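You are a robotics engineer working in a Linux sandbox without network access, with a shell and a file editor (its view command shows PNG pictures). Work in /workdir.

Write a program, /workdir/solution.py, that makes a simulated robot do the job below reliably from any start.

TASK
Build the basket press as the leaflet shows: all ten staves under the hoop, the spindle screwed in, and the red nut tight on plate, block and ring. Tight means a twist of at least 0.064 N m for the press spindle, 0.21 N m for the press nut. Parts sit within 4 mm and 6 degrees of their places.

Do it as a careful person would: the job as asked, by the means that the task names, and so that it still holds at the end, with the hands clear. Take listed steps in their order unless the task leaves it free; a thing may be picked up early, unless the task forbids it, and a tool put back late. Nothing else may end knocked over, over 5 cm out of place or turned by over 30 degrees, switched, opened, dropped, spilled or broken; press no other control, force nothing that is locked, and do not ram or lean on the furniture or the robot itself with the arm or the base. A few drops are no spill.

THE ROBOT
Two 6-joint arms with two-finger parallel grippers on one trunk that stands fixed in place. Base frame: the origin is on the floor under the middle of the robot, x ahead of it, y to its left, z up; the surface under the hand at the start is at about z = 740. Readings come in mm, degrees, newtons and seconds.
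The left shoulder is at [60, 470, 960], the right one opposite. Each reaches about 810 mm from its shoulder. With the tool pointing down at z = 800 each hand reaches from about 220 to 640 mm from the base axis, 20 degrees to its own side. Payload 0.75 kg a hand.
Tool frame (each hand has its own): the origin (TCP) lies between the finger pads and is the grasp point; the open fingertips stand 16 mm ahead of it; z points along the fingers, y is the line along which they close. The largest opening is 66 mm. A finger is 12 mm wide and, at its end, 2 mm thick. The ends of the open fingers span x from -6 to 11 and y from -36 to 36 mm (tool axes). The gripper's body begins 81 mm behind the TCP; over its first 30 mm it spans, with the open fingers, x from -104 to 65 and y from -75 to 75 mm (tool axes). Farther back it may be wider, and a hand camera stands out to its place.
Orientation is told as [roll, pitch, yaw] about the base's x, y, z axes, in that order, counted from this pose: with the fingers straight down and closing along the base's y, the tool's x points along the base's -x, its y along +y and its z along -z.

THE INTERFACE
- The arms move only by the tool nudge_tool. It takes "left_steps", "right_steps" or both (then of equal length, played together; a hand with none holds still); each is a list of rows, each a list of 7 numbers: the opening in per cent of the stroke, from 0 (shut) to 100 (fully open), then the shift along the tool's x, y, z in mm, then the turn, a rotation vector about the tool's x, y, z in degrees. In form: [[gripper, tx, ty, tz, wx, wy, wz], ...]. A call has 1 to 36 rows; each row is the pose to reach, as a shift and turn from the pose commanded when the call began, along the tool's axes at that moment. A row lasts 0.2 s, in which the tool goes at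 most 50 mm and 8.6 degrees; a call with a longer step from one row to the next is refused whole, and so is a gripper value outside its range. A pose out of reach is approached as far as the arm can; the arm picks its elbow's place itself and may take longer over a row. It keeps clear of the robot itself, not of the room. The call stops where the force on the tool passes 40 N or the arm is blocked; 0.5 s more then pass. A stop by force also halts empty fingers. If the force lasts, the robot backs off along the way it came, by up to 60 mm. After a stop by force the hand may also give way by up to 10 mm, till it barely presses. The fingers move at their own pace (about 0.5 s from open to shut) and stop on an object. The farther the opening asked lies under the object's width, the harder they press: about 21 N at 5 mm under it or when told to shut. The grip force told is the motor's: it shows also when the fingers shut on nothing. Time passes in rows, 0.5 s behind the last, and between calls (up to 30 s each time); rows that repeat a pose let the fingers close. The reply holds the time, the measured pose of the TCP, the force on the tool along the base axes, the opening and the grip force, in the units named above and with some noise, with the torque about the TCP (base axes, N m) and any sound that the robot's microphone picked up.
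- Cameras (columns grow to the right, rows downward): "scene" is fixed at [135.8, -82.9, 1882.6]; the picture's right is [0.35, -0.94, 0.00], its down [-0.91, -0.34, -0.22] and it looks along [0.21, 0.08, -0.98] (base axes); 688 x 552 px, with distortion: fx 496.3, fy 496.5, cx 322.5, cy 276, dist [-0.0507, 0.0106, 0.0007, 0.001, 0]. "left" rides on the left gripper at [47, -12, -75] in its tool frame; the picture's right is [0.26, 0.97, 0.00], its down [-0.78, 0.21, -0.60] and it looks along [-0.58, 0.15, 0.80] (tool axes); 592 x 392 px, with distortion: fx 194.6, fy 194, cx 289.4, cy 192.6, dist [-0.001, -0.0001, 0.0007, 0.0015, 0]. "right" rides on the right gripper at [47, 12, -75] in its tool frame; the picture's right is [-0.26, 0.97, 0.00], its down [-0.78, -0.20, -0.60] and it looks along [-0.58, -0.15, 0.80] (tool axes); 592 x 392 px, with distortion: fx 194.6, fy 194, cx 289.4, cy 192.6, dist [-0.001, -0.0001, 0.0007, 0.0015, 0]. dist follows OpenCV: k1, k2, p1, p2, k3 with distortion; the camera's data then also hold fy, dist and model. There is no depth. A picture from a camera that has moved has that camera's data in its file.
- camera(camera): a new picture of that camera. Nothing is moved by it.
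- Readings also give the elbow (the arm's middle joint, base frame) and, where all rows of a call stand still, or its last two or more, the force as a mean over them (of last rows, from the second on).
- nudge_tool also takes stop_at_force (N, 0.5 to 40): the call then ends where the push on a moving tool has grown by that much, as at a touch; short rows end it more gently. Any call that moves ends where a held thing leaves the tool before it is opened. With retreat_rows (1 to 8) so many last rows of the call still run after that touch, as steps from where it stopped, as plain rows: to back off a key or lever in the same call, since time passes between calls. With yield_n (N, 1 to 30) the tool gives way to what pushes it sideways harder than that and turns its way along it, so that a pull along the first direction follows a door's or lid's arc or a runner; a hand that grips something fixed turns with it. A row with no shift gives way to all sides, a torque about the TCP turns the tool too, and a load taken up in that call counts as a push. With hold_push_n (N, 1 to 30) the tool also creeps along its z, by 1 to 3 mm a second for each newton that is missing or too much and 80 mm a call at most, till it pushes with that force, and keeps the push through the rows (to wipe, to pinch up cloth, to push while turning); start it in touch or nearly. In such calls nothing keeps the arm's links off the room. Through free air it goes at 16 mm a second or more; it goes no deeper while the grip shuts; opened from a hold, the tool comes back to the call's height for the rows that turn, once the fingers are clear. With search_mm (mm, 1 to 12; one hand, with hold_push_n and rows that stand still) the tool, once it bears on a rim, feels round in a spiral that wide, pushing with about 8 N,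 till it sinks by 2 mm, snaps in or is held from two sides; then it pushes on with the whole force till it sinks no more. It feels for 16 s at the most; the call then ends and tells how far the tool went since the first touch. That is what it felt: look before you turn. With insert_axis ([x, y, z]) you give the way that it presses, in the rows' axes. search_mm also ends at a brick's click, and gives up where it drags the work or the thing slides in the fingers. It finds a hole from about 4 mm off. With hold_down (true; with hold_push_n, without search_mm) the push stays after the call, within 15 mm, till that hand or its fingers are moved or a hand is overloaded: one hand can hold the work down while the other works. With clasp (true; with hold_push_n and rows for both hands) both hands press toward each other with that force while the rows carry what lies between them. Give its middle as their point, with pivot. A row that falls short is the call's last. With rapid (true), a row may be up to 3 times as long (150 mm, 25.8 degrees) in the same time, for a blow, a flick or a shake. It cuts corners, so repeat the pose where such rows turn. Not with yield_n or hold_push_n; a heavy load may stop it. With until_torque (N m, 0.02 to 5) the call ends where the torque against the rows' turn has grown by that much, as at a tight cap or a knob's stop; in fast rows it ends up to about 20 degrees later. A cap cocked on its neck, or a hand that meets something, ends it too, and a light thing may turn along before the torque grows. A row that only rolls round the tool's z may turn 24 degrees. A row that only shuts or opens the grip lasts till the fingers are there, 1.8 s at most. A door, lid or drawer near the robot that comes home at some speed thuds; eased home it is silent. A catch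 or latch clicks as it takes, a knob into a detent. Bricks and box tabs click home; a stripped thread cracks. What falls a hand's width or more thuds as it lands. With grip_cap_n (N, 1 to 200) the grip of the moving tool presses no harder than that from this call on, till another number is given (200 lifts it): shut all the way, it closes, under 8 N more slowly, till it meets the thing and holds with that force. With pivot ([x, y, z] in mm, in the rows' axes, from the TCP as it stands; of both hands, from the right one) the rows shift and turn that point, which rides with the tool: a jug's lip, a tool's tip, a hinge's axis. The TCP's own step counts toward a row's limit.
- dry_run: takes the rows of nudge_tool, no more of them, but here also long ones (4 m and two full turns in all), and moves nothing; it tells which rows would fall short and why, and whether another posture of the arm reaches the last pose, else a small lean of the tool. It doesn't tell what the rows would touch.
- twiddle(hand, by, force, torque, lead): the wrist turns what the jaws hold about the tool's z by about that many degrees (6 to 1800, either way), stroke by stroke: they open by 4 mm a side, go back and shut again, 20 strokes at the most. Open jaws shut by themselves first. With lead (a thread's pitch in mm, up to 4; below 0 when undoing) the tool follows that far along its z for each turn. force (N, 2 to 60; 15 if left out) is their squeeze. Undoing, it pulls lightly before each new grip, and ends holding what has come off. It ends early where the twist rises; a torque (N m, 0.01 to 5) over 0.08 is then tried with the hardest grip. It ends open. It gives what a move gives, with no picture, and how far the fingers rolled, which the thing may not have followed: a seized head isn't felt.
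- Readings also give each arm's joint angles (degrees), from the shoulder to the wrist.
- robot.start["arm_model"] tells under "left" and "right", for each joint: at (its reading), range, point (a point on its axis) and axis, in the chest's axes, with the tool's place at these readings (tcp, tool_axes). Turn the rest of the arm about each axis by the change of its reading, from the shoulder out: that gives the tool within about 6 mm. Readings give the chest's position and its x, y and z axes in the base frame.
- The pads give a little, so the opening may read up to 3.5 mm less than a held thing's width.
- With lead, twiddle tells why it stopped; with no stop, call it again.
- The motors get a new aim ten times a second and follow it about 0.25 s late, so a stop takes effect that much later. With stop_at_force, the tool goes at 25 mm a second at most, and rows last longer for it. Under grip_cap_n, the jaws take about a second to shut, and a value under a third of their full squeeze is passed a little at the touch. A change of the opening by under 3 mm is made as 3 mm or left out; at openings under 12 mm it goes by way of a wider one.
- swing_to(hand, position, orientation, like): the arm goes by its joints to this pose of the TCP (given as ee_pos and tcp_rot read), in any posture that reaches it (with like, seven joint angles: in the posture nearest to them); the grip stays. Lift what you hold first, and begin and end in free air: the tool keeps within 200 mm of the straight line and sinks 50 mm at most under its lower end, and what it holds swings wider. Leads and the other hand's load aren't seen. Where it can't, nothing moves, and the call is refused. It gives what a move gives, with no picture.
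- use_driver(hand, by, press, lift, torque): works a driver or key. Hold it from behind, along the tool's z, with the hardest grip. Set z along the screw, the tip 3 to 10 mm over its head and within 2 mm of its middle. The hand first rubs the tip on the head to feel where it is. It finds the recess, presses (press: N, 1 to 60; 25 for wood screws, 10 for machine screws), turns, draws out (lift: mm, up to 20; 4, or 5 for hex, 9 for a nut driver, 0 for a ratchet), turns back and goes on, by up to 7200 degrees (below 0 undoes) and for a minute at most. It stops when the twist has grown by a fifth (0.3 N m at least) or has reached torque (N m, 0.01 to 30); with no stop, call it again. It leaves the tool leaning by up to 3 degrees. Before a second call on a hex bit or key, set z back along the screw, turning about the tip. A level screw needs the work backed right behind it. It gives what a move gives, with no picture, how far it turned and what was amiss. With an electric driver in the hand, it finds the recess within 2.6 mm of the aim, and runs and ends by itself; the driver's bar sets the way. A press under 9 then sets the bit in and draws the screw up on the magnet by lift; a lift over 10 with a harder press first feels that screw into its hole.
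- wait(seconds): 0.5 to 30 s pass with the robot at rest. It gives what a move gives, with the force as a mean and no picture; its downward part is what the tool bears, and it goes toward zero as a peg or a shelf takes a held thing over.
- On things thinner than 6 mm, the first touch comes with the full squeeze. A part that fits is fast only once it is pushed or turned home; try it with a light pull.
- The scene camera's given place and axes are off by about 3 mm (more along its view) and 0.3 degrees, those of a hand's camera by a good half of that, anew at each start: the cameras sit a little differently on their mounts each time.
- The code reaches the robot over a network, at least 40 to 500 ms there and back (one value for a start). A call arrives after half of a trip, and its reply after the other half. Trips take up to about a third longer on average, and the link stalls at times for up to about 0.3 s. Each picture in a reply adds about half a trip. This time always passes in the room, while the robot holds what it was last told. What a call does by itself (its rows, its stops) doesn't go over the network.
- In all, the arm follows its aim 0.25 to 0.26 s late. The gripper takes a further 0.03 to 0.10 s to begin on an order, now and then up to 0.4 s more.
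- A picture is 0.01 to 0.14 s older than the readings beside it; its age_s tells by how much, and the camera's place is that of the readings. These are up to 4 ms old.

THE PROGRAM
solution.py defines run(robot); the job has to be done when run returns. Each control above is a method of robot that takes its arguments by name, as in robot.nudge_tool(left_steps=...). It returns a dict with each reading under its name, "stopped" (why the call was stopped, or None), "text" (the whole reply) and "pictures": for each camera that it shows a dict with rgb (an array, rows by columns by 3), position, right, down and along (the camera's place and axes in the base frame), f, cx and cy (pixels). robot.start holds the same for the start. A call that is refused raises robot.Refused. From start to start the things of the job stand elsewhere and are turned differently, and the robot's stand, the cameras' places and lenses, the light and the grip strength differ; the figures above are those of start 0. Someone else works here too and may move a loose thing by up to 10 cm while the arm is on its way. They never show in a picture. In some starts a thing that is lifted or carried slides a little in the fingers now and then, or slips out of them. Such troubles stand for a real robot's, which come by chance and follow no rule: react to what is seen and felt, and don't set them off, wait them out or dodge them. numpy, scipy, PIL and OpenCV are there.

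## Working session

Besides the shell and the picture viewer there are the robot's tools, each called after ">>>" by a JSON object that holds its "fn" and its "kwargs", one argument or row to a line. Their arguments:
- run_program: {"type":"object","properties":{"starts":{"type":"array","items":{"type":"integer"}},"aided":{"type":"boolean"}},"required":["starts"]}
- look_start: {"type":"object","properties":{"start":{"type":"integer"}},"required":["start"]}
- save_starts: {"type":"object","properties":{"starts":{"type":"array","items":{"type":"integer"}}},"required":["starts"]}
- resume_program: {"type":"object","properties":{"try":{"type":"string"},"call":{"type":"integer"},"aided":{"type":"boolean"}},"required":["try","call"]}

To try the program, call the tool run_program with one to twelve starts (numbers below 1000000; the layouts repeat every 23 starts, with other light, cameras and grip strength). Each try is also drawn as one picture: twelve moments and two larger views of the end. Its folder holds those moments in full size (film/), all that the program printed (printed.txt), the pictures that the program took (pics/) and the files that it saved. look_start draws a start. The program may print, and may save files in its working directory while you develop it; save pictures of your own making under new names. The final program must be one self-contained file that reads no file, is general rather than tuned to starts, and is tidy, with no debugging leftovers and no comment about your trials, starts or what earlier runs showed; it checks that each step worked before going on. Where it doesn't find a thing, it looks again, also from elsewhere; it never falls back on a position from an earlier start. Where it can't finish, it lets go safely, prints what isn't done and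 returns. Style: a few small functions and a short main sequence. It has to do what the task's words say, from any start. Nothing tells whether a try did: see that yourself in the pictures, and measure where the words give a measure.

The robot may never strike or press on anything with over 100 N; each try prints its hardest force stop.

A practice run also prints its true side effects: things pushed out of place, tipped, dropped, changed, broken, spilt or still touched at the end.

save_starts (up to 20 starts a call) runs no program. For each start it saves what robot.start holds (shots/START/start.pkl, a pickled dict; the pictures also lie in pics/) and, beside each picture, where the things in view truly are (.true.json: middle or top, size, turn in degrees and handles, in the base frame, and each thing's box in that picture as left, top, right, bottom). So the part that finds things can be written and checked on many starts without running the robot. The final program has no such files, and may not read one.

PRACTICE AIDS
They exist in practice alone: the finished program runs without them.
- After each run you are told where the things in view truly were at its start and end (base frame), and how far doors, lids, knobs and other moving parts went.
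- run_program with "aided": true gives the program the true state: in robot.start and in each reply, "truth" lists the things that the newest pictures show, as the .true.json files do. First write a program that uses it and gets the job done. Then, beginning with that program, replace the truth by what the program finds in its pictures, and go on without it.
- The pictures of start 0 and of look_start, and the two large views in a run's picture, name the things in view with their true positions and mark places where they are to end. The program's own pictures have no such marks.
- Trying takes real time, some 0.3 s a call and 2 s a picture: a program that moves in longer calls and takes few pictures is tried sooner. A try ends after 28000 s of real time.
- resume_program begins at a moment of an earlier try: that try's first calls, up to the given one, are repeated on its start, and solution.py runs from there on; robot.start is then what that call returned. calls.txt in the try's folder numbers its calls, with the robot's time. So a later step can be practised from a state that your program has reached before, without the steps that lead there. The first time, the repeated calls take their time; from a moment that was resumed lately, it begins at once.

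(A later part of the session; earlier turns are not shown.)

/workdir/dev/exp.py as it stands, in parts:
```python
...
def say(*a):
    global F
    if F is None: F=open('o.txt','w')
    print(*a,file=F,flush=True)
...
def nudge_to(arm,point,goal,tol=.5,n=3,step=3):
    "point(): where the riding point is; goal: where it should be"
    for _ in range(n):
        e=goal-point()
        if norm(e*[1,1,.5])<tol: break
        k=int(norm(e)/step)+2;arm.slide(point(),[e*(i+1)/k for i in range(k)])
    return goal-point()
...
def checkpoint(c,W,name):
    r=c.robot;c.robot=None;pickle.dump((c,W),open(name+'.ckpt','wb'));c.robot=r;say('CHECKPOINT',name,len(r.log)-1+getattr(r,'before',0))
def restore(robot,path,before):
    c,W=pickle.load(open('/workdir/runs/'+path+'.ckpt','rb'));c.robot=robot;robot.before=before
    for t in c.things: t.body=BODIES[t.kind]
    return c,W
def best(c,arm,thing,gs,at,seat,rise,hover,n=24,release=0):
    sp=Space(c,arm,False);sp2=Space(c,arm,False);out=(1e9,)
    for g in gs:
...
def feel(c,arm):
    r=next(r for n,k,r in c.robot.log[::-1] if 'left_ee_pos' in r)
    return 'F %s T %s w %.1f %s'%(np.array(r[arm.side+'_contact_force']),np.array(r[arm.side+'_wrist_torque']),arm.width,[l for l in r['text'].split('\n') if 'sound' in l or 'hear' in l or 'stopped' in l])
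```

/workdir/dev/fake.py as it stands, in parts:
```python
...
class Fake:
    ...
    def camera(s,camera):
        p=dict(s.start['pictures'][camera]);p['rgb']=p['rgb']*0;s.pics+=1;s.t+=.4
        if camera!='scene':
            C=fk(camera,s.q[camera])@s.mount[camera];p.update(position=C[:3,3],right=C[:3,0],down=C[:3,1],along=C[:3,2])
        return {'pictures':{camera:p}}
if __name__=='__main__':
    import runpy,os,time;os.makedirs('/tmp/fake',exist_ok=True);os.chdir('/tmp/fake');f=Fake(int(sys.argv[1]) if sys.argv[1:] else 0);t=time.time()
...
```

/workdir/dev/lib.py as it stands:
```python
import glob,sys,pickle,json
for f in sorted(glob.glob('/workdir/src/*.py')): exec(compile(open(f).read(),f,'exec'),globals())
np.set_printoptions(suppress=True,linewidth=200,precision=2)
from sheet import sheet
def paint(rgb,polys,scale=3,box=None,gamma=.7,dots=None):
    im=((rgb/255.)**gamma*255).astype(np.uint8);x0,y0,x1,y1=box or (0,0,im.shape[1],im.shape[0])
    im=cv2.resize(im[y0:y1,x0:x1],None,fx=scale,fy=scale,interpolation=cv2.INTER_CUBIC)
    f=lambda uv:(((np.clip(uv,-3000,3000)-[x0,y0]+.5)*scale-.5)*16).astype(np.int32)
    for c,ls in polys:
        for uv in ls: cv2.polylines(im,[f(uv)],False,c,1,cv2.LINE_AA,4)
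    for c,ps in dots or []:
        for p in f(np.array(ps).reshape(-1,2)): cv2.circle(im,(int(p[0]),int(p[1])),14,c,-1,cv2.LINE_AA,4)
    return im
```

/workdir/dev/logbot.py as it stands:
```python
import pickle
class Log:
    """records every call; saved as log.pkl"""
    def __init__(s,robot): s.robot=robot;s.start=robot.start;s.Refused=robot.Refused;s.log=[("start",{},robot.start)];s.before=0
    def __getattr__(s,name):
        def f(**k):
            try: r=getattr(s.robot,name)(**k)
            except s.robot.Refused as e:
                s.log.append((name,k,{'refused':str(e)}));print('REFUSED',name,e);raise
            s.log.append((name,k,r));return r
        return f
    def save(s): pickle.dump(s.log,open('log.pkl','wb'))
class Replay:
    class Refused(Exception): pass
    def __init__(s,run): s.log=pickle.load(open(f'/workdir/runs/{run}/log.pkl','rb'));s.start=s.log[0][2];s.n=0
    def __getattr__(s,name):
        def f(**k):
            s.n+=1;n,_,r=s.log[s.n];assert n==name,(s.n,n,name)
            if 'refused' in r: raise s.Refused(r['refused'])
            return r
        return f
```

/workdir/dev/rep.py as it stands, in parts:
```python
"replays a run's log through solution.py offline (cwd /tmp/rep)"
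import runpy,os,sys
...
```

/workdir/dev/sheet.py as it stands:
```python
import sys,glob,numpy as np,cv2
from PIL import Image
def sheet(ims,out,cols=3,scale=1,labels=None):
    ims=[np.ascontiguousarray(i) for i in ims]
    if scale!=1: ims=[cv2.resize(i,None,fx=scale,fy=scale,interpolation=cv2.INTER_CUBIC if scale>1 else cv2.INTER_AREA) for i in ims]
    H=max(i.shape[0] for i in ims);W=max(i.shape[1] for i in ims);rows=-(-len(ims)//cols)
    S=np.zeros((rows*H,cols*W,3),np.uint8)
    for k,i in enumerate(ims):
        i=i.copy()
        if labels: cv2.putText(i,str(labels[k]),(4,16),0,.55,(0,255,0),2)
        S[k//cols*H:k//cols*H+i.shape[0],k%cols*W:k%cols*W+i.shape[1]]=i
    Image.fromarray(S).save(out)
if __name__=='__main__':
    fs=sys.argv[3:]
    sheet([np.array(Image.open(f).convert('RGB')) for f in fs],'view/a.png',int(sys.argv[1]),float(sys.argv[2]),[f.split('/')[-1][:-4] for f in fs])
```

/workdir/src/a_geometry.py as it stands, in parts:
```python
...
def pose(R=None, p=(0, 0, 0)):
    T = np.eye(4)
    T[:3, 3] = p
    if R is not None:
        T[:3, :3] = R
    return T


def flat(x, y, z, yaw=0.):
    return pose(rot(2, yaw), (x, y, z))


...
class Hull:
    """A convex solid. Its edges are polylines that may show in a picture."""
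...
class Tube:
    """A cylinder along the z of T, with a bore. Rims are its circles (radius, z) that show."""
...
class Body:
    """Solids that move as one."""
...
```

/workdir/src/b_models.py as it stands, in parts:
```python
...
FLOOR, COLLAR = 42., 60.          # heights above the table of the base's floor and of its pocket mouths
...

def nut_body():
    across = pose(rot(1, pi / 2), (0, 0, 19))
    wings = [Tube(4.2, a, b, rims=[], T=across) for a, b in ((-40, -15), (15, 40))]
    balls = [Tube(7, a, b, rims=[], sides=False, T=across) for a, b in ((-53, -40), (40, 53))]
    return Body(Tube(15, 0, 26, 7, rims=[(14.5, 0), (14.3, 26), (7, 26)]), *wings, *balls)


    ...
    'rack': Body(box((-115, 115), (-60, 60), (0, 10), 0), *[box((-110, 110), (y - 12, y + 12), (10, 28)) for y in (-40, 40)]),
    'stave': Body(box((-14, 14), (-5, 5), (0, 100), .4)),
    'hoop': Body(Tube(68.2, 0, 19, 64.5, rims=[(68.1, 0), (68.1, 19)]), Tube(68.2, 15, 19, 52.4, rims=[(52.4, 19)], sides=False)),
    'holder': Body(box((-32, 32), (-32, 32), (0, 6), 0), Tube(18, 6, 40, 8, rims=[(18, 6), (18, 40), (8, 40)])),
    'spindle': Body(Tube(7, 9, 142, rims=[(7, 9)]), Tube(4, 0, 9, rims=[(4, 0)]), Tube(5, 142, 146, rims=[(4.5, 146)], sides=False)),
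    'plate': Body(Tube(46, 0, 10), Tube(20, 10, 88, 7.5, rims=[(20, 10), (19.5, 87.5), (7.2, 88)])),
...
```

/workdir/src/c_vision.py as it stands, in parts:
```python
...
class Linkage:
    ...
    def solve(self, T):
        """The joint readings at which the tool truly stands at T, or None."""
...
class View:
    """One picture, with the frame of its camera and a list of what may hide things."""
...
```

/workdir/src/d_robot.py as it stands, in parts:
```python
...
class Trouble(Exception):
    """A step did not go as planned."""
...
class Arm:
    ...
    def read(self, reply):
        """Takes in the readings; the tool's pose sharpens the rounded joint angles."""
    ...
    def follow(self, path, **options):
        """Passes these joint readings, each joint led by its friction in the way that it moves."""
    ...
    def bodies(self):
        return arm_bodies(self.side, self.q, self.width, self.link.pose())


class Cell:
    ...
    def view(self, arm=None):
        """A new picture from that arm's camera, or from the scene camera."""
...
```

View /workdir/view/a.png

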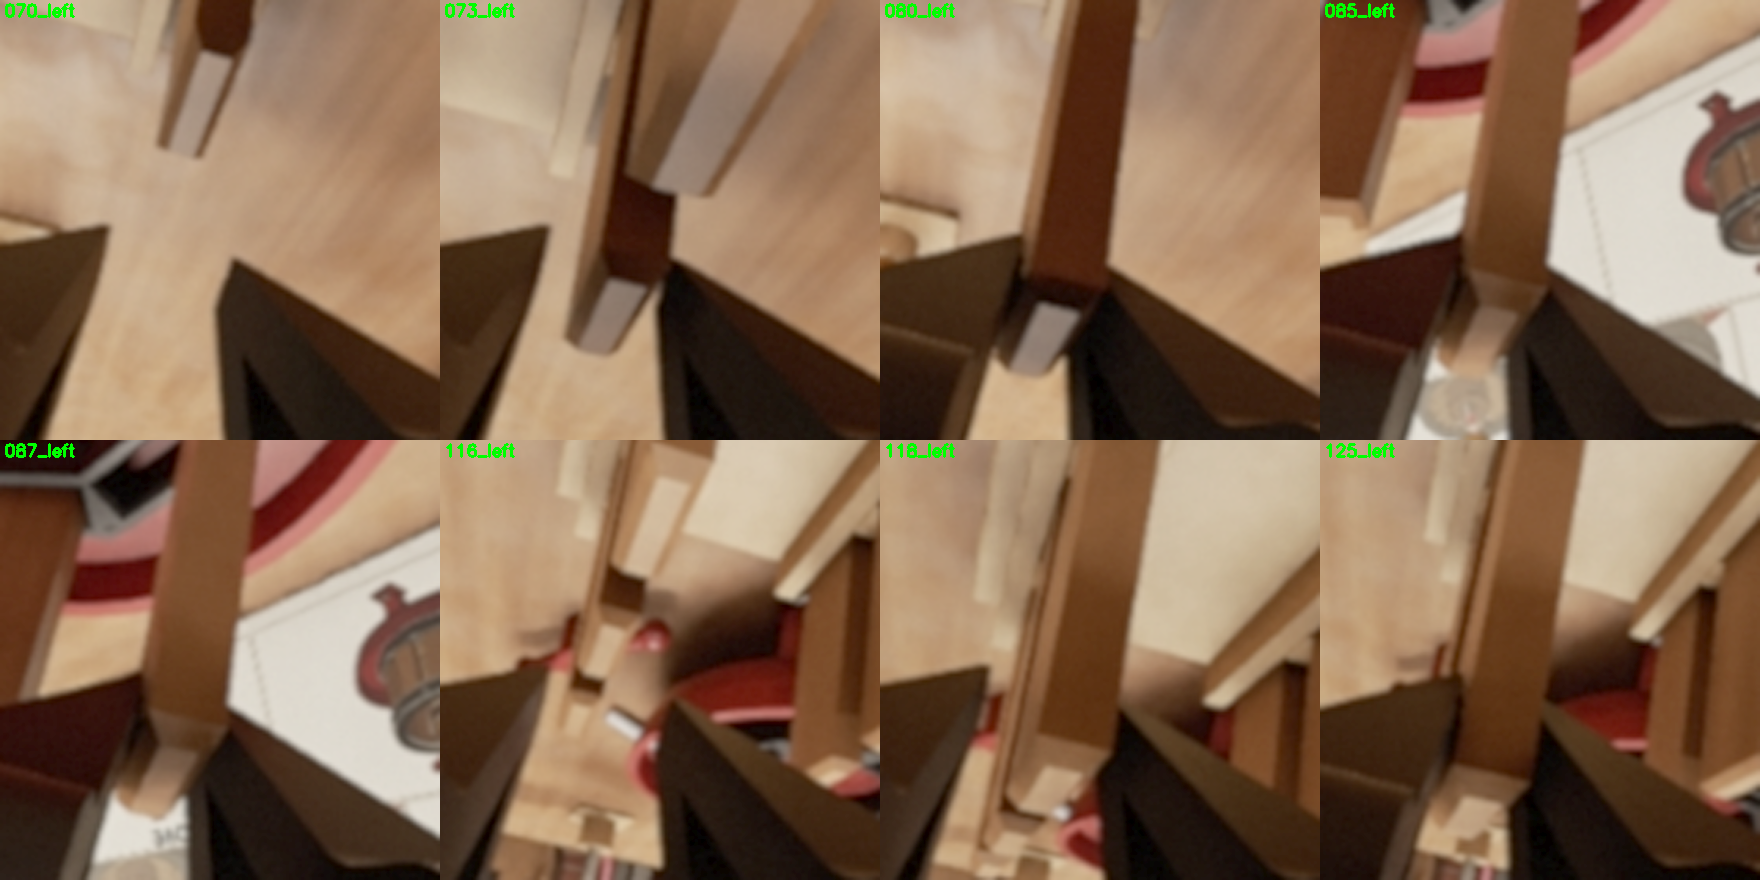

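```bash
cd /workdir && ls runs/016_start0 | grep -v "^f0" | tr '\n' ' '; cat > dev/tune.py <<'E'
"replay a run, and at each fit of the given kind score alternative bodies"
import runpy,os,sys
from logbot import Replay
import lib
from lib import *
def tune(runs,kind,make,params,joint=False):
    orig=View.fit;tot={p:[] for p in params};bodies={p:make(*p) for p in params}
    def fit(v,things,**k):
        mine=[t for t in things if t.kind==kind] or ([t for t in [things[0].parent] if getattr(t,'kind',0)==kind] if joint else [])
        if mine:
            B=v.camera.belief;old=mine[0].body;P=B.P.copy();row={}
            for t in mine: B.P[t.index,t.index]+=np.r_[1,1,1,radians([.3,.3,.3])**2]
            for p in params:
                for t in mine: t.body=bodies[p]
                s=orig(v,mine,commit=False)
                if s is not None: row[p]=(v.last.count,len(v.last.found),(v.last.found*np.exp(-(v.last.offset/.6)**2)).sum())
            if len(row)==len(params):
                for p in params: tot[p].append(row[p])
            for t in mine: t.body=old
            B.P=P
        return orig(v,things,**k)
    View.fit=fit;os.makedirs('/tmp/rep',exist_ok=True);os.chdir('/tmp/rep')
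    for r in runs:
        try: runpy.run_path(f'/workdir/runs/{r}/solution.py')['run'](Replay(r))
        except (IndexError,AssertionError) as e: print('ended',repr(e))
    View.fit=orig
    for p in sorted(params,key=lambda p:-np.sum(tot[p],0)[2]/np.sum(tot[p],0)[1])[:8]: a=np.sum(tot[p],0);print(kind,p,len(tot[p]),'%.3f %.3f'%(a[0]/a[1],a[2]/a[1]))
def outline(xs,ys,z):
    corners=np.array([(xs[0],ys[0],z),(xs[1],ys[0],z),(xs[1],ys[1],z),(xs[0],ys[1],z)]);return [corners[[i-1,i]] for i in range(4)]
def stave(c,b,h):
    loops=[outline((-14+d,14-d),(-5+d,5-d),z) for d,z in ((c,0),(b,h),(b,100-h),(c,100))]
    up=[np.array([lo[0],hi[0]]) for lo,hi in zip(loops[1],loops[2])]
    pts=[(x*(14-d),y*(5-d),z) for x in (1,-1) for y in (1,-1) for d,z in ((c,0),(0,h),(0,100-h),(c,100))]
    return Body(Hull(pts,loops[1]+loops[2]+loops[3]+up))
if __name__=='__main__':
    tune(['017_start0'],'spindle',lambda a,b:Body(Tube(a,9,72,rims=[]),Tube(b,72,142,rims=[]),Tube(4,0,9,rims=[]),Tube(5,142,146,rims=[(4.5,146)],sides=False)),list(product((6,6.25,6.5,6.75,7),(6.25,6.5,6.75,7))))
    tune(['016_start0'],'stave',stave,[(c,b,h) for c,h in ((2,2),(2.5,2.5),(2,3),(2,4),(3,3)) for b in (0,.2)])
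E
python3 dev/tune.py
```

```text
calls.txt film film.png log.pkl o.txt pics printed.txt solution.py ended IndexError('list index out of range')
spindle (6.75, 6.5) 9 0.761 0.609
spindle (6.5, 6.5) 9 0.769 0.593
spindle (7, 6.75) 9 0.742 0.590
spindle (7, 7) 9 0.761 0.587
spindle (6.75, 6.75) 9 0.742 0.579
spindle (6.25, 6.25) 9 0.718 0.574
spindle (7, 6.5) 9 0.730 0.550
spindle (6.25, 6.5) 9 0.735 0.529
ended AssertionError((113, 'nudge_tool', 'camera'))
stave (3, 0.2, 3) 31 0.780 0.622
stave (2, 0.2, 3) 31 0.823 0.621
stave (2, 0.2, 4) 31 0.779 0.601
stave (2.5, 0.2, 2.5) 31 0.769 0.594
stave (2, 0, 3) 31 0.787 0.583
stave (2, 0, 4) 31 0.769 0.580
stave (2, 0.2, 2) 31 0.729 0.565
stave (3, 0, 3) 31 0.752 0.564
```

```bash
cd /workdir && python3 - <<'E'
s=open('src/b_models.py').read()
s=s.replace('''def nut_body():''','''def stave_body():
    loops = [outline((-14 + d, 14 - d), (-5 + d, 5 - d), z) for d, z in ((2.3, 0), (.15, 2.8), (.15, 97.2), (2.3, 100))]
    uprights = [np.array([low[0], high[0]]) for low, high in zip(loops[1], loops[2])]
    return Body(Hull(np.vstack(sum(loops, [])), sum(loops, uprights)))


def nut_body():''')
s=s.replace("'stave': Body(box((-14, 14), (-5, 5), (0, 100), .4)),","'stave': stave_body(),")
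s=s.replace("Tube(7, 9, 142, rims=[(7, 9)])","Tube(6.7, 9, 142, rims=[(6.7, 9)])").replace("Tube(18, 6, 40, 8, rims=[(18, 6), (18, 40), (8, 40)])","Tube(16, 6, 40, 7.5, rims=[(16, 6), (16, 40), (7.5, 40)])")
open('src/b_models.py','w').write(s)
E
cat >> dev/exp.py <<'E'
def turn(arm,axis,angle,drop=0,step=6,**k):
    "turns the hand about the vertical through axis (clockwise from above for angle>0)"
    A=arm.link.pose();n=int(abs(angle)/radians(step))+1;C=pose(p=axis)
    path=[arm.link.solve(C@flat(0,0,-drop*(i+1)/n,-angle*(i+1)/n)@inv(C)@A) for i in range(n)]
    if any(q is None for q in path): raise Trouble('out of reach')
    arm.follow(path,**k)
def span(arm,T,axis):
    "clockwise and anticlockwise room, degrees"
    C=pose(p=axis);out=[]
    for s in (-1,1):
        a=0
        while a<120 and arm.link.solve(C@flat(0,0,0,s*radians(a+8))@inv(C)@T) is not None: a+=4
        out.append(a)
    return out
E
cat > solution.py <<'E'
import sys;sys.path.insert(0,'/workdir/dev')
from exp import *
def run(robot):
    robot=Log(robot)
    try:
        c,W=restore(robot,'017_start0/hover',39);L,R=c.arms;s=W['spindle'];base=W['base']
        foot=lambda:s.pose()[:3,3];goal=lambda h:tf(base.pose(),(0,0,FLOOR+h))
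        def obs(tag):
            c.belief.P[s.index[:3],s.index[:3]]+=1;fit(c.view(L),[s,base],tag);say('  err',foot()-goal(0),s.pose()[:3,2])
        obs('o')
        for h in (1,-2,-5,-8,-11,-14):
            nudge_to(R,foot,goal(h),.1,1);say('  down',h,foot()-goal(0),feel(c,R))
        obs('in');checkpoint(c,W,'in')
        say('span',span(R,R.link.pose(),goal(0)))
        for k in range(4):
            turn(R,goal(0),radians(10),1);say('  turned',foot()-goal(0),feel(c,R))
        obs('turned');checkpoint(c,W,'turned')
    finally: robot.save()
E
python3 dev/fake.py 2>&1 | tail -3
```

```text
  File "/workdir/src/d_robot.py", line 58, in send
    raise Trouble(f'the {self.side} arm stopped: {stopped or "out of reach"}')
lib.Trouble: the right arm stopped: out of reach
```

```bash
cd /workdir && python3 - <<'E'
s=open('dev/exp.py').read()
s=s.replace("    for t in c.things: t.body=BODIES[t.kind]\n","    for t in c.things: t.body=BODIES[t.kind]\n    if type(robot.robot).__name__=='Fake':\n        for a in c.arms: robot.robot.q[a.side]=a.q;robot.robot.c[a.side]=a.aim;robot.robot.w[a.side]=a.width\n")
open('dev/exp.py','w').write(s)
E
python3 dev/fake.py 2>&1 | tail -3; grep span /tmp/fake/o.txt
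```

```text
calls 10 pics 3 sim 14.4 cpu 0.5531561374664307
span [52, 24]
```

```bash
cd /workdir && ls && wc -l src/* dev/exp.py solution.py && cat solution.py && cat dev/exp.py
```

```text
dev
pics
runs
shots
solution.py
src
start0
view
  220 src/a_geometry.py
   70 src/b_models.py
  239 src/c_vision.py
  150 src/d_robot.py
  110 src/e_plan.py
  114 dev/exp.py
   18 solution.py
  921 total
import sys;sys.path.insert(0,'/workdir/dev')
from exp import *
def run(robot):
    robot=Log(robot)
    try:
        c,W=restore(robot,'017_start0/hover',39);L,R=c.arms;s=W['spindle'];base=W['base']
        foot=lambda:s.pose()[:3,3];goal=lambda h:tf(base.pose(),(0,0,FLOOR+h))
        def obs(tag):
            c.belief.P[s.index[:3],s.index[:3]]+=1;fit(c.view(L),[s,base],tag);say('  err',foot()-goal(0),s.pose()[:3,2])
        obs('o')
        for h in (1,-2,-5,-8,-11,-14):
            nudge_to(R,foot,goal(h),.1,1);say('  down',h,foot()-goal(0),feel(c,R))
        obs('in');checkpoint(c,W,'in')
        say('span',span(R,R.link.pose(),goal(0)))
        for k in range(4):
            turn(R,goal(0),radians(10),1);say('  turned',foot()-goal(0),feel(c,R))
        obs('turned');checkpoint(c,W,'turned')
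    finally: robot.save()
from lib import *
from logbot import Log
import time
F=None
def say(*a):
    global F
    if F is None: F=open('o.txt','w')
    print(*a,file=F,flush=True)
def setup0(robot):
    c=Cell(robot);W={};c.fences=[]
    def add(n,kind,T,s,parent=None): W[n]=Thing(c.belief,kind);W[n].put(T,s,parent);c.things.append(W[n])
    st=lambda xy,yaw:[xy,xy,.2,.1,.1,yaw]
    add('base','base',flat(543.3,37.4,740),st(1,2))
    add('rack','rack',flat(443,256,740,radians(-91)),st(.5,.3))
    for i,S in enumerate(SLOTS): add(f's{i}','stave',S,[.3,.3,.1,.3,.2,.3],W['rack'])
    for k,x,y,a in (('hoop',598,-126,0),('plate',739,-366,0),('block',306,-347,0),('ring',333,-151,0),('nut',407,50,49),('holder',482,-315,-93)): add(k,k,flat(x,y,740,radians(a)),st(.5,.5))
    add('spindle','spindle',flat(0,0,6),[.2,.2,.1,.2,.2,.1],W['holder'])
    return c,W
def travel(c,arm,q):
    load=(arm.held.body,arm.held.local()) if arm.held else None
    stops=Space(c,arm).route(arm.q,q,arm.width,load)
    if stops is None: raise Trouble('no route')
    for q in stops: arm.swing(q)
def line(arm,T,step=10):
    A=arm.link.pose();n=int(max(norm(T[:3,3]-A[:3,3])/step,norm(rotvec(A[:3,:3].T@T[:3,:3]))/.06))+1
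    path=[arm.link.solve(blend(A,T,(i+1)/n)) for i in range(n)]
    if any(q is None for q in path): raise Trouble('out of reach')
    arm.follow(path)
def aimed(arm,target,azimuth,tilt,distance,roll=0):
    "tool pose whose camera sees target in the free part of its picture"
    R=leaning(azimuth,tilt,roll);ray=R@rot(1,-radians(13))@UP
    return pose(R,np.array(target)-distance*ray-R@arm.mount[:3,3])
N=[0]
def fit(v,things,tag,box=None,**k):
    s=v.fit(things,**k)
    if s is None: say('  fit',tag,'none');return s
    f=v.last;say('  fit',tag,'%.2f n=%d z=%.1f'%(s,f.count,f.surprise),[round(float(f.found[f.owner==i].mean()),2) if (f.owner==i).any() else None for i in range(len(things))] if len(things)<5 else '')
    c=f.uv[f.owner==0].mean(0) if (f.owner==0).any() else f.uv.mean(0);h,w=v.image.shape[:2]
    x0=int(np.clip(c[0]-110,0,w-220));y0=int(np.clip(c[1]-100,0,h-200))
    N[0]+=1;cv2.imwrite('f%03d_%s.png'%(N[0],tag),paint(v.picture['rgb'],[],3,(x0,y0,x0+220,y0+200),.7,[((0,255,0),f.uv[f.found]),((255,0,255),f.uv[~f.found])])[...,::-1])
    return s
def err(A,B):
    "A seen from B: mm, degrees"
    E=inv(B)@A;return np.r_[E[:3,3],np.degrees(rotvec(E[:3,:3]))]
def calibrate(c,W):
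    L,R=c.arms
    for a in (R,L): a.swing(REST[a.side])
    fit(c.view(),[W['base']],'scene')
    for a,az in ((R,45),(L,-40)):
        for t,d,da in ((25,330,0),(40,260,25)):
            q=a.link.solve(aimed(a,W['base'].pose()[:3,3]+[0,0,50],radians(az+da*np.sign(az)*-1),radians(t),d));travel(c,a,q)
            v=c.view(a);fit(v,[W['base']],'cal');fit(v,[W[f's{i}'] for i in range(10)],'calst')
        travel(c,a,REST[a.side])
def nudge_to(arm,point,goal,tol=.5,n=3,step=3):
    "point(): where the riding point is; goal: where it should be"
    for _ in range(n):
        e=goal-point()
        if norm(e*[1,1,.5])<tol: break
        k=int(norm(e)/step)+2;arm.slide(point(),[e*(i+1)/k for i in range(k)])
    return goal-point()
def pick(c,arm,thing,G,grip,rise,others=()):
    tool=lambda:thing.pose()@G
    sp=Space(c,arm);out=sp.way_out(tool(),grip.spread,None,40);say('pick out',out,'gap',sp.gap(arm.link.solve(tool()),grip.spread))
    arm.grip(grip.spread);travel(c,arm,arm.link.solve(shifted(tool(),out)))
    fit(c.view(arm),[thing,*others],'pre')
    line(arm,shifted(tool(),unit(out)*4));fit(c.view(arm),[thing,*others],'near')
    say('  at',nudge_to(arm,lambda:arm.link.pose()[:3,3],tool()[:3,3],.7,2),err(arm.link.pose(),tool()))
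    arm.grip(0);e=err(tool(),arm.link.pose());say('  width',arm.width,e)
    H=twist([e[0],0,e[2],0,radians(e[4]),0])@inv(G)
    thing.put(H,(1.2,.3,1.2,.5,1.5,.5),arm.link,pose(p=(3,0,8)));arm.held=thing
    line(arm,shifted(arm.link.pose(),rise*UP),6)
    load=(thing.body,thing.local());out=Space(c,arm).way_out(arm.link.pose(),arm.width,load);say('  lift out',out)
    line(arm,shifted(arm.link.pose(),out),15)
    fit(c.view(arm),[thing],'held');say('  inhand',err(thing.local()@G,np.eye(4)))
def release(c,arm,grip,parent,seat,sigma):
    thing=arm.held;arm.grip(grip.spread);arm.held=None;thing.put(seat,sigma,parent)
    out=Space(c,arm).way_out(arm.link.pose(),grip.spread,None,36);say('  leave',out);line(arm,shifted(arm.link.pose(),out))
def checkpoint(c,W,name):
    r=c.robot;c.robot=None;pickle.dump((c,W),open(name+'.ckpt','wb'));c.robot=r;say('CHECKPOINT',name,len(r.log)-1+getattr(r,'before',0))
def restore(robot,path,before):
    c,W=pickle.load(open('/workdir/runs/'+path+'.ckpt','rb'));c.robot=robot;robot.before=before
    for t in c.things: t.body=BODIES[t.kind]
    if type(robot.robot).__name__=='Fake':
        for a in c.arms: robot.robot.q[a.side]=a.q;robot.robot.c[a.side]=a.aim;robot.robot.w[a.side]=a.width
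    return c,W
def best(c,arm,thing,gs,at,seat,rise,hover,n=24,release=0):
    sp=Space(c,arm,False);sp2=Space(c,arm,False);out=(1e9,)
    for g in gs:
        cs=[]
        for T,h,h0 in ((at,rise,0),(seat,hover,release)):
            o=[]
            for t in turns(n):
                q2=arm.link.solve(shifted(T@t@g.tool,h*UP));q=None if q2 is None else arm.link.solve(shifted(T@t@g.tool,h0*UP))
                o.append((1e9 if q is None else strain(q2)+strain(q)+cramp(sp.gap(q,g.spread)),t))
            cs.append(min(o,key=lambda x:x[0]))
        if g.cost+cs[0][0]+cs[1][0]<out[0]: out=(g.cost+cs[0][0]+cs[1][0],g,cs[0][1]@g.tool,cs[1][1]@g.tool)
    say('choose',thing.kind,out[0],np.degrees(np.arccos(-out[1].tool[2,2])),out[1].tool[2,0]);return out[1:]
def feel(c,arm):
    r=next(r for n,k,r in c.robot.log[::-1] if 'left_ee_pos' in r)
    return 'F %s T %s w %.1f %s'%(np.array(r[arm.side+'_contact_force']),np.array(r[arm.side+'_wrist_torque']),arm.width,[l for l in r['text'].split('\n') if 'sound' in l or 'hear' in l or 'stopped' in l])
def turn(arm,axis,angle,drop=0,step=6,**k):
    "turns the hand about the vertical through axis (clockwise from above for angle>0)"
    A=arm.link.pose();n=int(abs(angle)/radians(step))+1;C=pose(p=axis)
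    path=[arm.link.solve(C@flat(0,0,-drop*(i+1)/n,-angle*(i+1)/n)@inv(C)@A) for i in range(n)]
    if any(q is None for q in path): raise Trouble('out of reach')
    arm.follow(path,**k)
def span(arm,T,axis):
    "clockwise and anticlockwise room, degrees"
    C=pose(p=axis);out=[]
    for s in (-1,1):
        a=0
        while a<120 and arm.link.solve(C@flat(0,0,0,s*radians(a+8))@inv(C)@T) is not None: a+=4
        out.append(a)
    return out
```

```bash
cd /workdir && cat src/a_geometry.py src/b_models.py
```

```text
"""Builds the basket press: ten staves, hoop, spindle, plate, block, ring and nut.

Every part has a small solid model. A Kalman filter fits the models' edges to the
pictures and so learns both where things are and how each arm errs. A planner picks
hand, grip and path against the same models. Units: mm, radians, newtons.
"""
from collections import namedtuple
from functools import cached_property, lru_cache
from itertools import pairwise, product

import cv2
import numpy as np
from numpy import cos, pi, radians, sin
from numpy.linalg import norm
from scipy.spatial import ConvexHull
from scipy.spatial.transform import Rotation

# ---------------------------------------------------------------- poses and kinematics

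UP = np.array([0, 0, 1.])
DOWNWARD = np.diag([-1., 1, -1])
SHOULDER = {'left': np.array([60., 470, 960]), 'right': np.array([60., -470, 960])}
JOINT_SIGN = {'left': np.array([-1., 1, 1, -1, 1, -1]), 'right': np.ones(6)}
JOINT_AXIS = [2, 1, 1, 2, 1, 2]
JOINT_OFFSET = [(0, 0, 0), (0, 0, 0), (59.55, 0, 300), (0, 0, 200), (0, 0, 100), (0, 0, 105)]
JOINT_LOW, JOINT_HIGH = radians([-120, -80, 26, -150, 10, -162]), radians([120, 67, 160, 150, 120, 162])
HAND_LENGTH = 199.75


def rot(axis, angle):
    c, s = cos(angle), sin(angle)
    return np.array([[[1, 0, 0], [0, c, -s], [0, s, c]], [[c, 0, s], [0, 1, 0], [-s, 0, c]],
                     [[c, -s, 0], [s, c, 0], [0, 0, 1]]][axis], float)


def pose(R=None, p=(0, 0, 0)):
    T = np.eye(4)
    T[:3, 3] = p
    if R is not None:
        T[:3, :3] = R
    return T


def flat(x, y, z, yaw=0.):
    return pose(rot(2, yaw), (x, y, z))


def twist(x):
    return pose(cv2.Rodrigues(np.array(x[3:], float))[0], x[:3])


def inv(T):
    return pose(T[:3, :3].T, -T[:3, :3].T @ T[:3, 3])


def tf(T, points):
    return np.asarray(points) @ T[:3, :3].T + T[:3, 3]


def shifted(T, by):
    return pose(T[:3, :3], T[:3, 3] + by)


def rotvec(R):
    return Rotation.from_matrix(R).as_rotvec()


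def unit(v):
    return v / norm(v)


def heading(v):
    return np.arctan2(v[1], v[0])


def blend(A, B, s):
    turn = twist(np.r_[0, 0, 0, s * rotvec(A[:3, :3].T @ B[:3, :3])])
    return shifted(A @ turn, s * (B[:3, 3] - A[:3, 3]))


def leaning(azimuth, tilt, roll=0.):
    """Tool axes for fingers that lean by tilt from straight down toward azimuth."""
    return rot(2, azimuth) @ rot(1, -tilt) @ DOWNWARD @ rot(2, roll)


def frames(side, q):
    """The six joint frames and, last, the tool frame."""
    out = [pose(p=SHOULDER[side])]
    for axis, offset, angle in zip(JOINT_AXIS, JOINT_OFFSET, q):
        out.append(out[-1] @ pose(rot(axis, angle), offset))
    return out[1:] + [out[-1] @ pose(p=(0, 0, HAND_LENGTH - 105))]


def fk(side, q):
    return frames(side, q)[-1]


def jacobian(side, q, point=None):
    chain = frames(side, q)
    point = chain[-1][:3, 3] if point is None else point
    axes = np.array([f[:3, a] for f, a in zip(chain, JOINT_AXIS)])
    return np.c_[np.cross(axes, point - np.array([f[:3, 3] for f in chain[:6]])), axes].T


def ik(side, T):
    """Joint angles for a tool pose, with elbow up and wrist bent forward; None if out of reach."""
    wrist = T[:3, 3] - HAND_LENGTH * T[:3, 2] - SHOULDER[side]
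    upper, kink = norm(JOINT_OFFSET[2]), np.arctan2(JOINT_OFFSET[2][0], 300)
    c = (wrist @ wrist - upper ** 2 - 300 ** 2) / (600 * upper)
    if abs(c) > 1:
        return None
    bend = np.arccos(c)
    lift = np.arctan2(norm(wrist[:2]), wrist[2]) - np.arctan2(300 * sin(bend), upper + 300 * c) - kink
    M = (rot(2, heading(wrist)) @ rot(1, lift + bend + kink)).T @ T[:3, :3]
    return np.array([heading(wrist), lift, bend + kink, heading(M[:, 2]), np.arccos(np.clip(M[2, 2], -1, 1)),
                     np.arctan2(M[2, 1], -M[2, 0])])


def gravity_load(side, q):
    """The torque of the arm's weight on each joint, in units of hand weight times metres."""
    chain = frames(side, q)
    load = np.zeros(6)
    for joints, centre, mass in ((2, chain[2][:3, 3], .87), (4, chain[4][:3, 3], 1.73), (6, tf(chain[5], (-21, 0, 0)), 1)):
        for j in range(joints):
            lever, axis = centre - chain[j][:3, 3], chain[j][:3, JOINT_AXIS[j]]
            load[j] += mass * (lever[0] * axis[1] - lever[1] * axis[0]) / 1000
    return load


# ---------------------------------------------------------------- solids

def line_points(a, b, spacing):
    return np.linspace(a, b, int(norm(np.subtract(b, a)) / spacing) + 2)


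def circle_points(radius, z, n):
    a = np.linspace(0, 2 * pi, n + 1)
    return np.c_[radius * cos(a), radius * sin(a), np.full(n + 1, z)]


class Hull:
    """A convex solid. Its edges are polylines that may show in a picture."""

    def __init__(self, corners, edges=()):
        hull = ConvexHull(corners)
        self.planes, self.lines = np.unique(hull.equations.round(5), axis=0), list(edges)
        ends = [hull.points[np.intersect1d(hull.simplices[i], hull.simplices[j])]
                for i, around in enumerate(hull.neighbors) for j in around
                if i < j and hull.equations[i, :3] @ hull.equations[j, :3] < .9999]
        self.cloud = np.vstack([line_points(a, b, 5) for a, b in ends])

    def distance(self, points):
        return (points @ self.planes[:, :3].T + self.planes[:, 3]).max(1)

    def hides(self, eye, points, pad):
        rate = (points - eye) @ self.planes[:, :3].T + 1e-9
        t = (pad - self.planes[:, :3] @ eye - self.planes[:, 3]) / rate
        return np.where(rate < 0, t, 0).max(1).clip(0) < np.where(rate > 0, t, 1).min(1).clip(None, 1)

    def edges(self, eye):
        return self.lines


def box(xs, ys, zs, bevel=None, T=np.eye(4)):
    """A box; with a bevel given, its edges are looked for in pictures, that far inside."""
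    edges = []
    if bevel is not None:
        inner = tf(T, list(product(*[(a + bevel, b - bevel) for a, b in (xs, ys, zs)])))
        edges = [inner[[i, i + step]] for step in (1, 2, 4) for i in range(8) if not i & step]
    return Hull(tf(T, list(product(xs, ys, zs))), edges)


class Tube:
    """A cylinder along the z of T, with a bore. Rims are its circles (radius, z) that show."""

    def __init__(self, radius, bottom, top, bore=0., rims=None, sides=True, T=np.eye(4)):
        self.radius, self.bottom, self.top, self.bore, self.sides = radius, bottom, top, bore, sides
        self.T, self.back = T, inv(T)
        radii = [radius, bore] if bore else [radius]
        self.rims = list(product(radii, (bottom, top))) if rims is None else rims
        levels = np.linspace(bottom, top, int((top - bottom) / 12) + 2)
        self.cloud = tf(T, np.vstack([circle_points(r, z, int(r) + 6) for r in radii for z in levels]))

    def distance(self, points):
        x, y, z = tf(self.back, points).T
        r = np.hypot(x, y)
        return np.max([r - self.radius, (self.bore or -1e3) - r, z - self.top, self.bottom - z], axis=0)

    def hides(self, eye, points, pad):
        eye = tf(self.back, eye)
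        d = tf(self.back, points) - eye + 1e-9
        a, b = (d[:, :2] ** 2).sum(1), d[:, :2] @ eye[:2]
        root = np.sqrt((b * b - a * (eye[:2] @ eye[:2] - (self.radius + pad) ** 2)).clip(0))
        low, high = np.sort([(z - eye[2]) / d[:, 2] for z in (self.bottom - pad, self.top + pad)], axis=0)
        t0, t1 = np.maximum(low, (-b - root) / a).clip(0), np.minimum(high, (-b + root) / a).clip(None, 1)
        widest = np.maximum(*[norm(eye[:2] + t[:, None] * d[:, :2], axis=1) for t in (t0, t1)])
        return (t0 < t1) & (widest > self.bore - pad)

    def edges(self, eye):
        eye = tf(self.back, eye)
        lines = [circle_points(r, z, 72) for r, z in self.rims]
        if self.sides and norm(eye[:2]) > self.radius:
            spread = np.arccos(self.radius / norm(eye[:2]))
            for a in heading(eye) + np.array([spread, -spread]):
                lines.append([(self.radius * cos(a), self.radius * sin(a), z) for z in (self.bottom, self.top)])
        return [tf(self.T, line) for line in lines]


class Body:
    """Solids that move as one."""

    def __init__(self, *solids):
        self.solids = solids
        self.cloud = np.vstack([s.cloud for s in solids])
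        self.low, self.high = self.cloud.min(0), self.cloud.max(0)
        self.middle, self.radius = (self.low + self.high) / 2, norm(self.high - self.low) / 2

    def distance(self, points, limit):
        points = points[((points > self.low - limit) & (points < self.high + limit)).all(1)]
        return min(limit, *(s.distance(points).min() for s in self.solids)) if len(points) else limit
# ---------------------------------------------------------------- the parts (origin: middle of the foot)

TABLE = 740.
FLOOR, COLLAR = 42., 60.          # heights above the table of the base's floor and of its pocket mouths
POCKET_RADIUS = 56.6
POCKETS = [flat(0, 0, 0, radians(a)) @ flat(POCKET_RADIUS, 0, FLOOR, pi / 2) for a in range(0, 360, 36)]
SLOTS = [flat(x, y, 10) for y in (-40, 40) for x in (-84, -42, 0, 42, 84)]


def outline(xs, ys, z, T=np.eye(4)):
    corners = tf(T, [(xs[0], ys[0], z), (xs[1], ys[0], z), (xs[1], ys[1], z), (xs[0], ys[1], z)])
    return [corners[[i - 1, i]] for i in range(4)]


def base_body():
    marks = outline((-85.5, -72.1), (-27.9, 27.9), FLOOR)
    for pocket in POCKETS:
        marks += outline((-15.07, 15.07), (-6.45, 6.45), COLLAR - FLOOR, pocket)
    return Body(Tube(92, 0, FLOOR, rims=[(5, FLOOR)], sides=False),
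                Tube(100, 30, 58.5, 94.2, rims=[(100, 58.5), (94.2, 58.5)], sides=False),
                Tube(69, FLOOR, COLLAR, 47.5, rims=[], sides=False),
                Hull(list(product((-126, -90), (-8, 8), (20, 42))), marks))


def stave_body():
    loops = [outline((-14 + d, 14 - d), (-5 + d, 5 - d), z) for d, z in ((2.3, 0), (.15, 2.8), (.15, 97.2), (2.3, 100))]
    uprights = [np.array([low[0], high[0]]) for low, high in zip(loops[1], loops[2])]
    return Body(Hull(np.vstack(sum(loops, [])), sum(loops, uprights)))


def nut_body():
    across = pose(rot(1, pi / 2), (0, 0, 19))
    wings = [Tube(4.2, a, b, rims=[], T=across) for a, b in ((-40, -15), (15, 40))]
    balls = [Tube(7, a, b, rims=[], sides=False, T=across) for a, b in ((-53, -40), (40, 53))]
    return Body(Tube(15, 0, 26, 7, rims=[(14.5, 0), (14.3, 26), (7, 26)]), *wings, *balls)


BODIES = {
    'base': base_body(),
    'rack': Body(box((-115, 115), (-60, 60), (0, 10), 0), *[box((-110, 110), (y - 12, y + 12), (10, 28)) for y in (-40, 40)]),
    'stave': stave_body(),
    'hoop': Body(Tube(68.2, 0, 19, 64.5, rims=[(68.1, 0), (68.1, 19)]), Tube(68.2, 15, 19, 52.4, rims=[(52.4, 19)], sides=False)),
    'holder': Body(box((-32, 32), (-32, 32), (0, 6), 0), Tube(16, 6, 40, 7.5, rims=[(16, 6), (16, 40), (7.5, 40)])),
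    'spindle': Body(Tube(6.7, 9, 142, rims=[(6.7, 9)]), Tube(4, 0, 9, rims=[(4, 0)]), Tube(5, 142, 146, rims=[(4.5, 146)], sides=False)),
    'plate': Body(Tube(46, 0, 10), Tube(20, 10, 88, 7.5, rims=[(20, 10), (19.5, 87.5), (7.2, 88)])),
    'block': Body(Tube(26, 0, 22, 7.6, rims=[(25.6, .3), (25.4, 21.6), (8.3, 21.6)])),
    'ring': Body(Tube(18, 0, 10, 7.8, rims=[(17.8, .2), (17.6, 9.8), (9.8, 10), (7.8, 1)])),
    'nut': nut_body(),
}

# ---------------------------------------------------------------- the robot's shape

PAD, TIP = (-4, 10), 16           # the ends of the fingers along the tool's x and z
FINGER = np.array([*product(PAD, (0, 2.5), [TIP + .5]), (21, 2, -38), (21, 19, -38), *product((-23, 24), (2, 26), [-57])])
PALM = Body(box((-28, 28), (-78, 78), (-102, -69)), box((-109, -25), (-27, 27), (-135, -77)),
            box((25, 69), (-34, 34), (-108, -68)), box((-32, 32), (-40, 40), (-225, -100)))
FOREARM = Body(box((-32, 32), (-36, 36), (-20, 300)))
UPPER_ARM = Body(box((-35, 75), (-45, 45), (0, 330)))


@lru_cache(None)
def fingers(opening):
    knuckle = np.array(list(product((-25, 29), (2, 27), (-70, -48))))
    return Body(*[Hull((part + (0, opening / 2, 0)) * (1, s, 1)) for part in (FINGER, knuckle) for s in (1, -1)])


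def arm_bodies(side, q, opening, tool=None):
    chain = frames(side, q)
    tool = chain[-1] if tool is None else tool
    return [(fingers(round(opening)), tool), (PALM, tool), (FOREARM, chain[2]), (UPPER_ARM, chain[1])]
```

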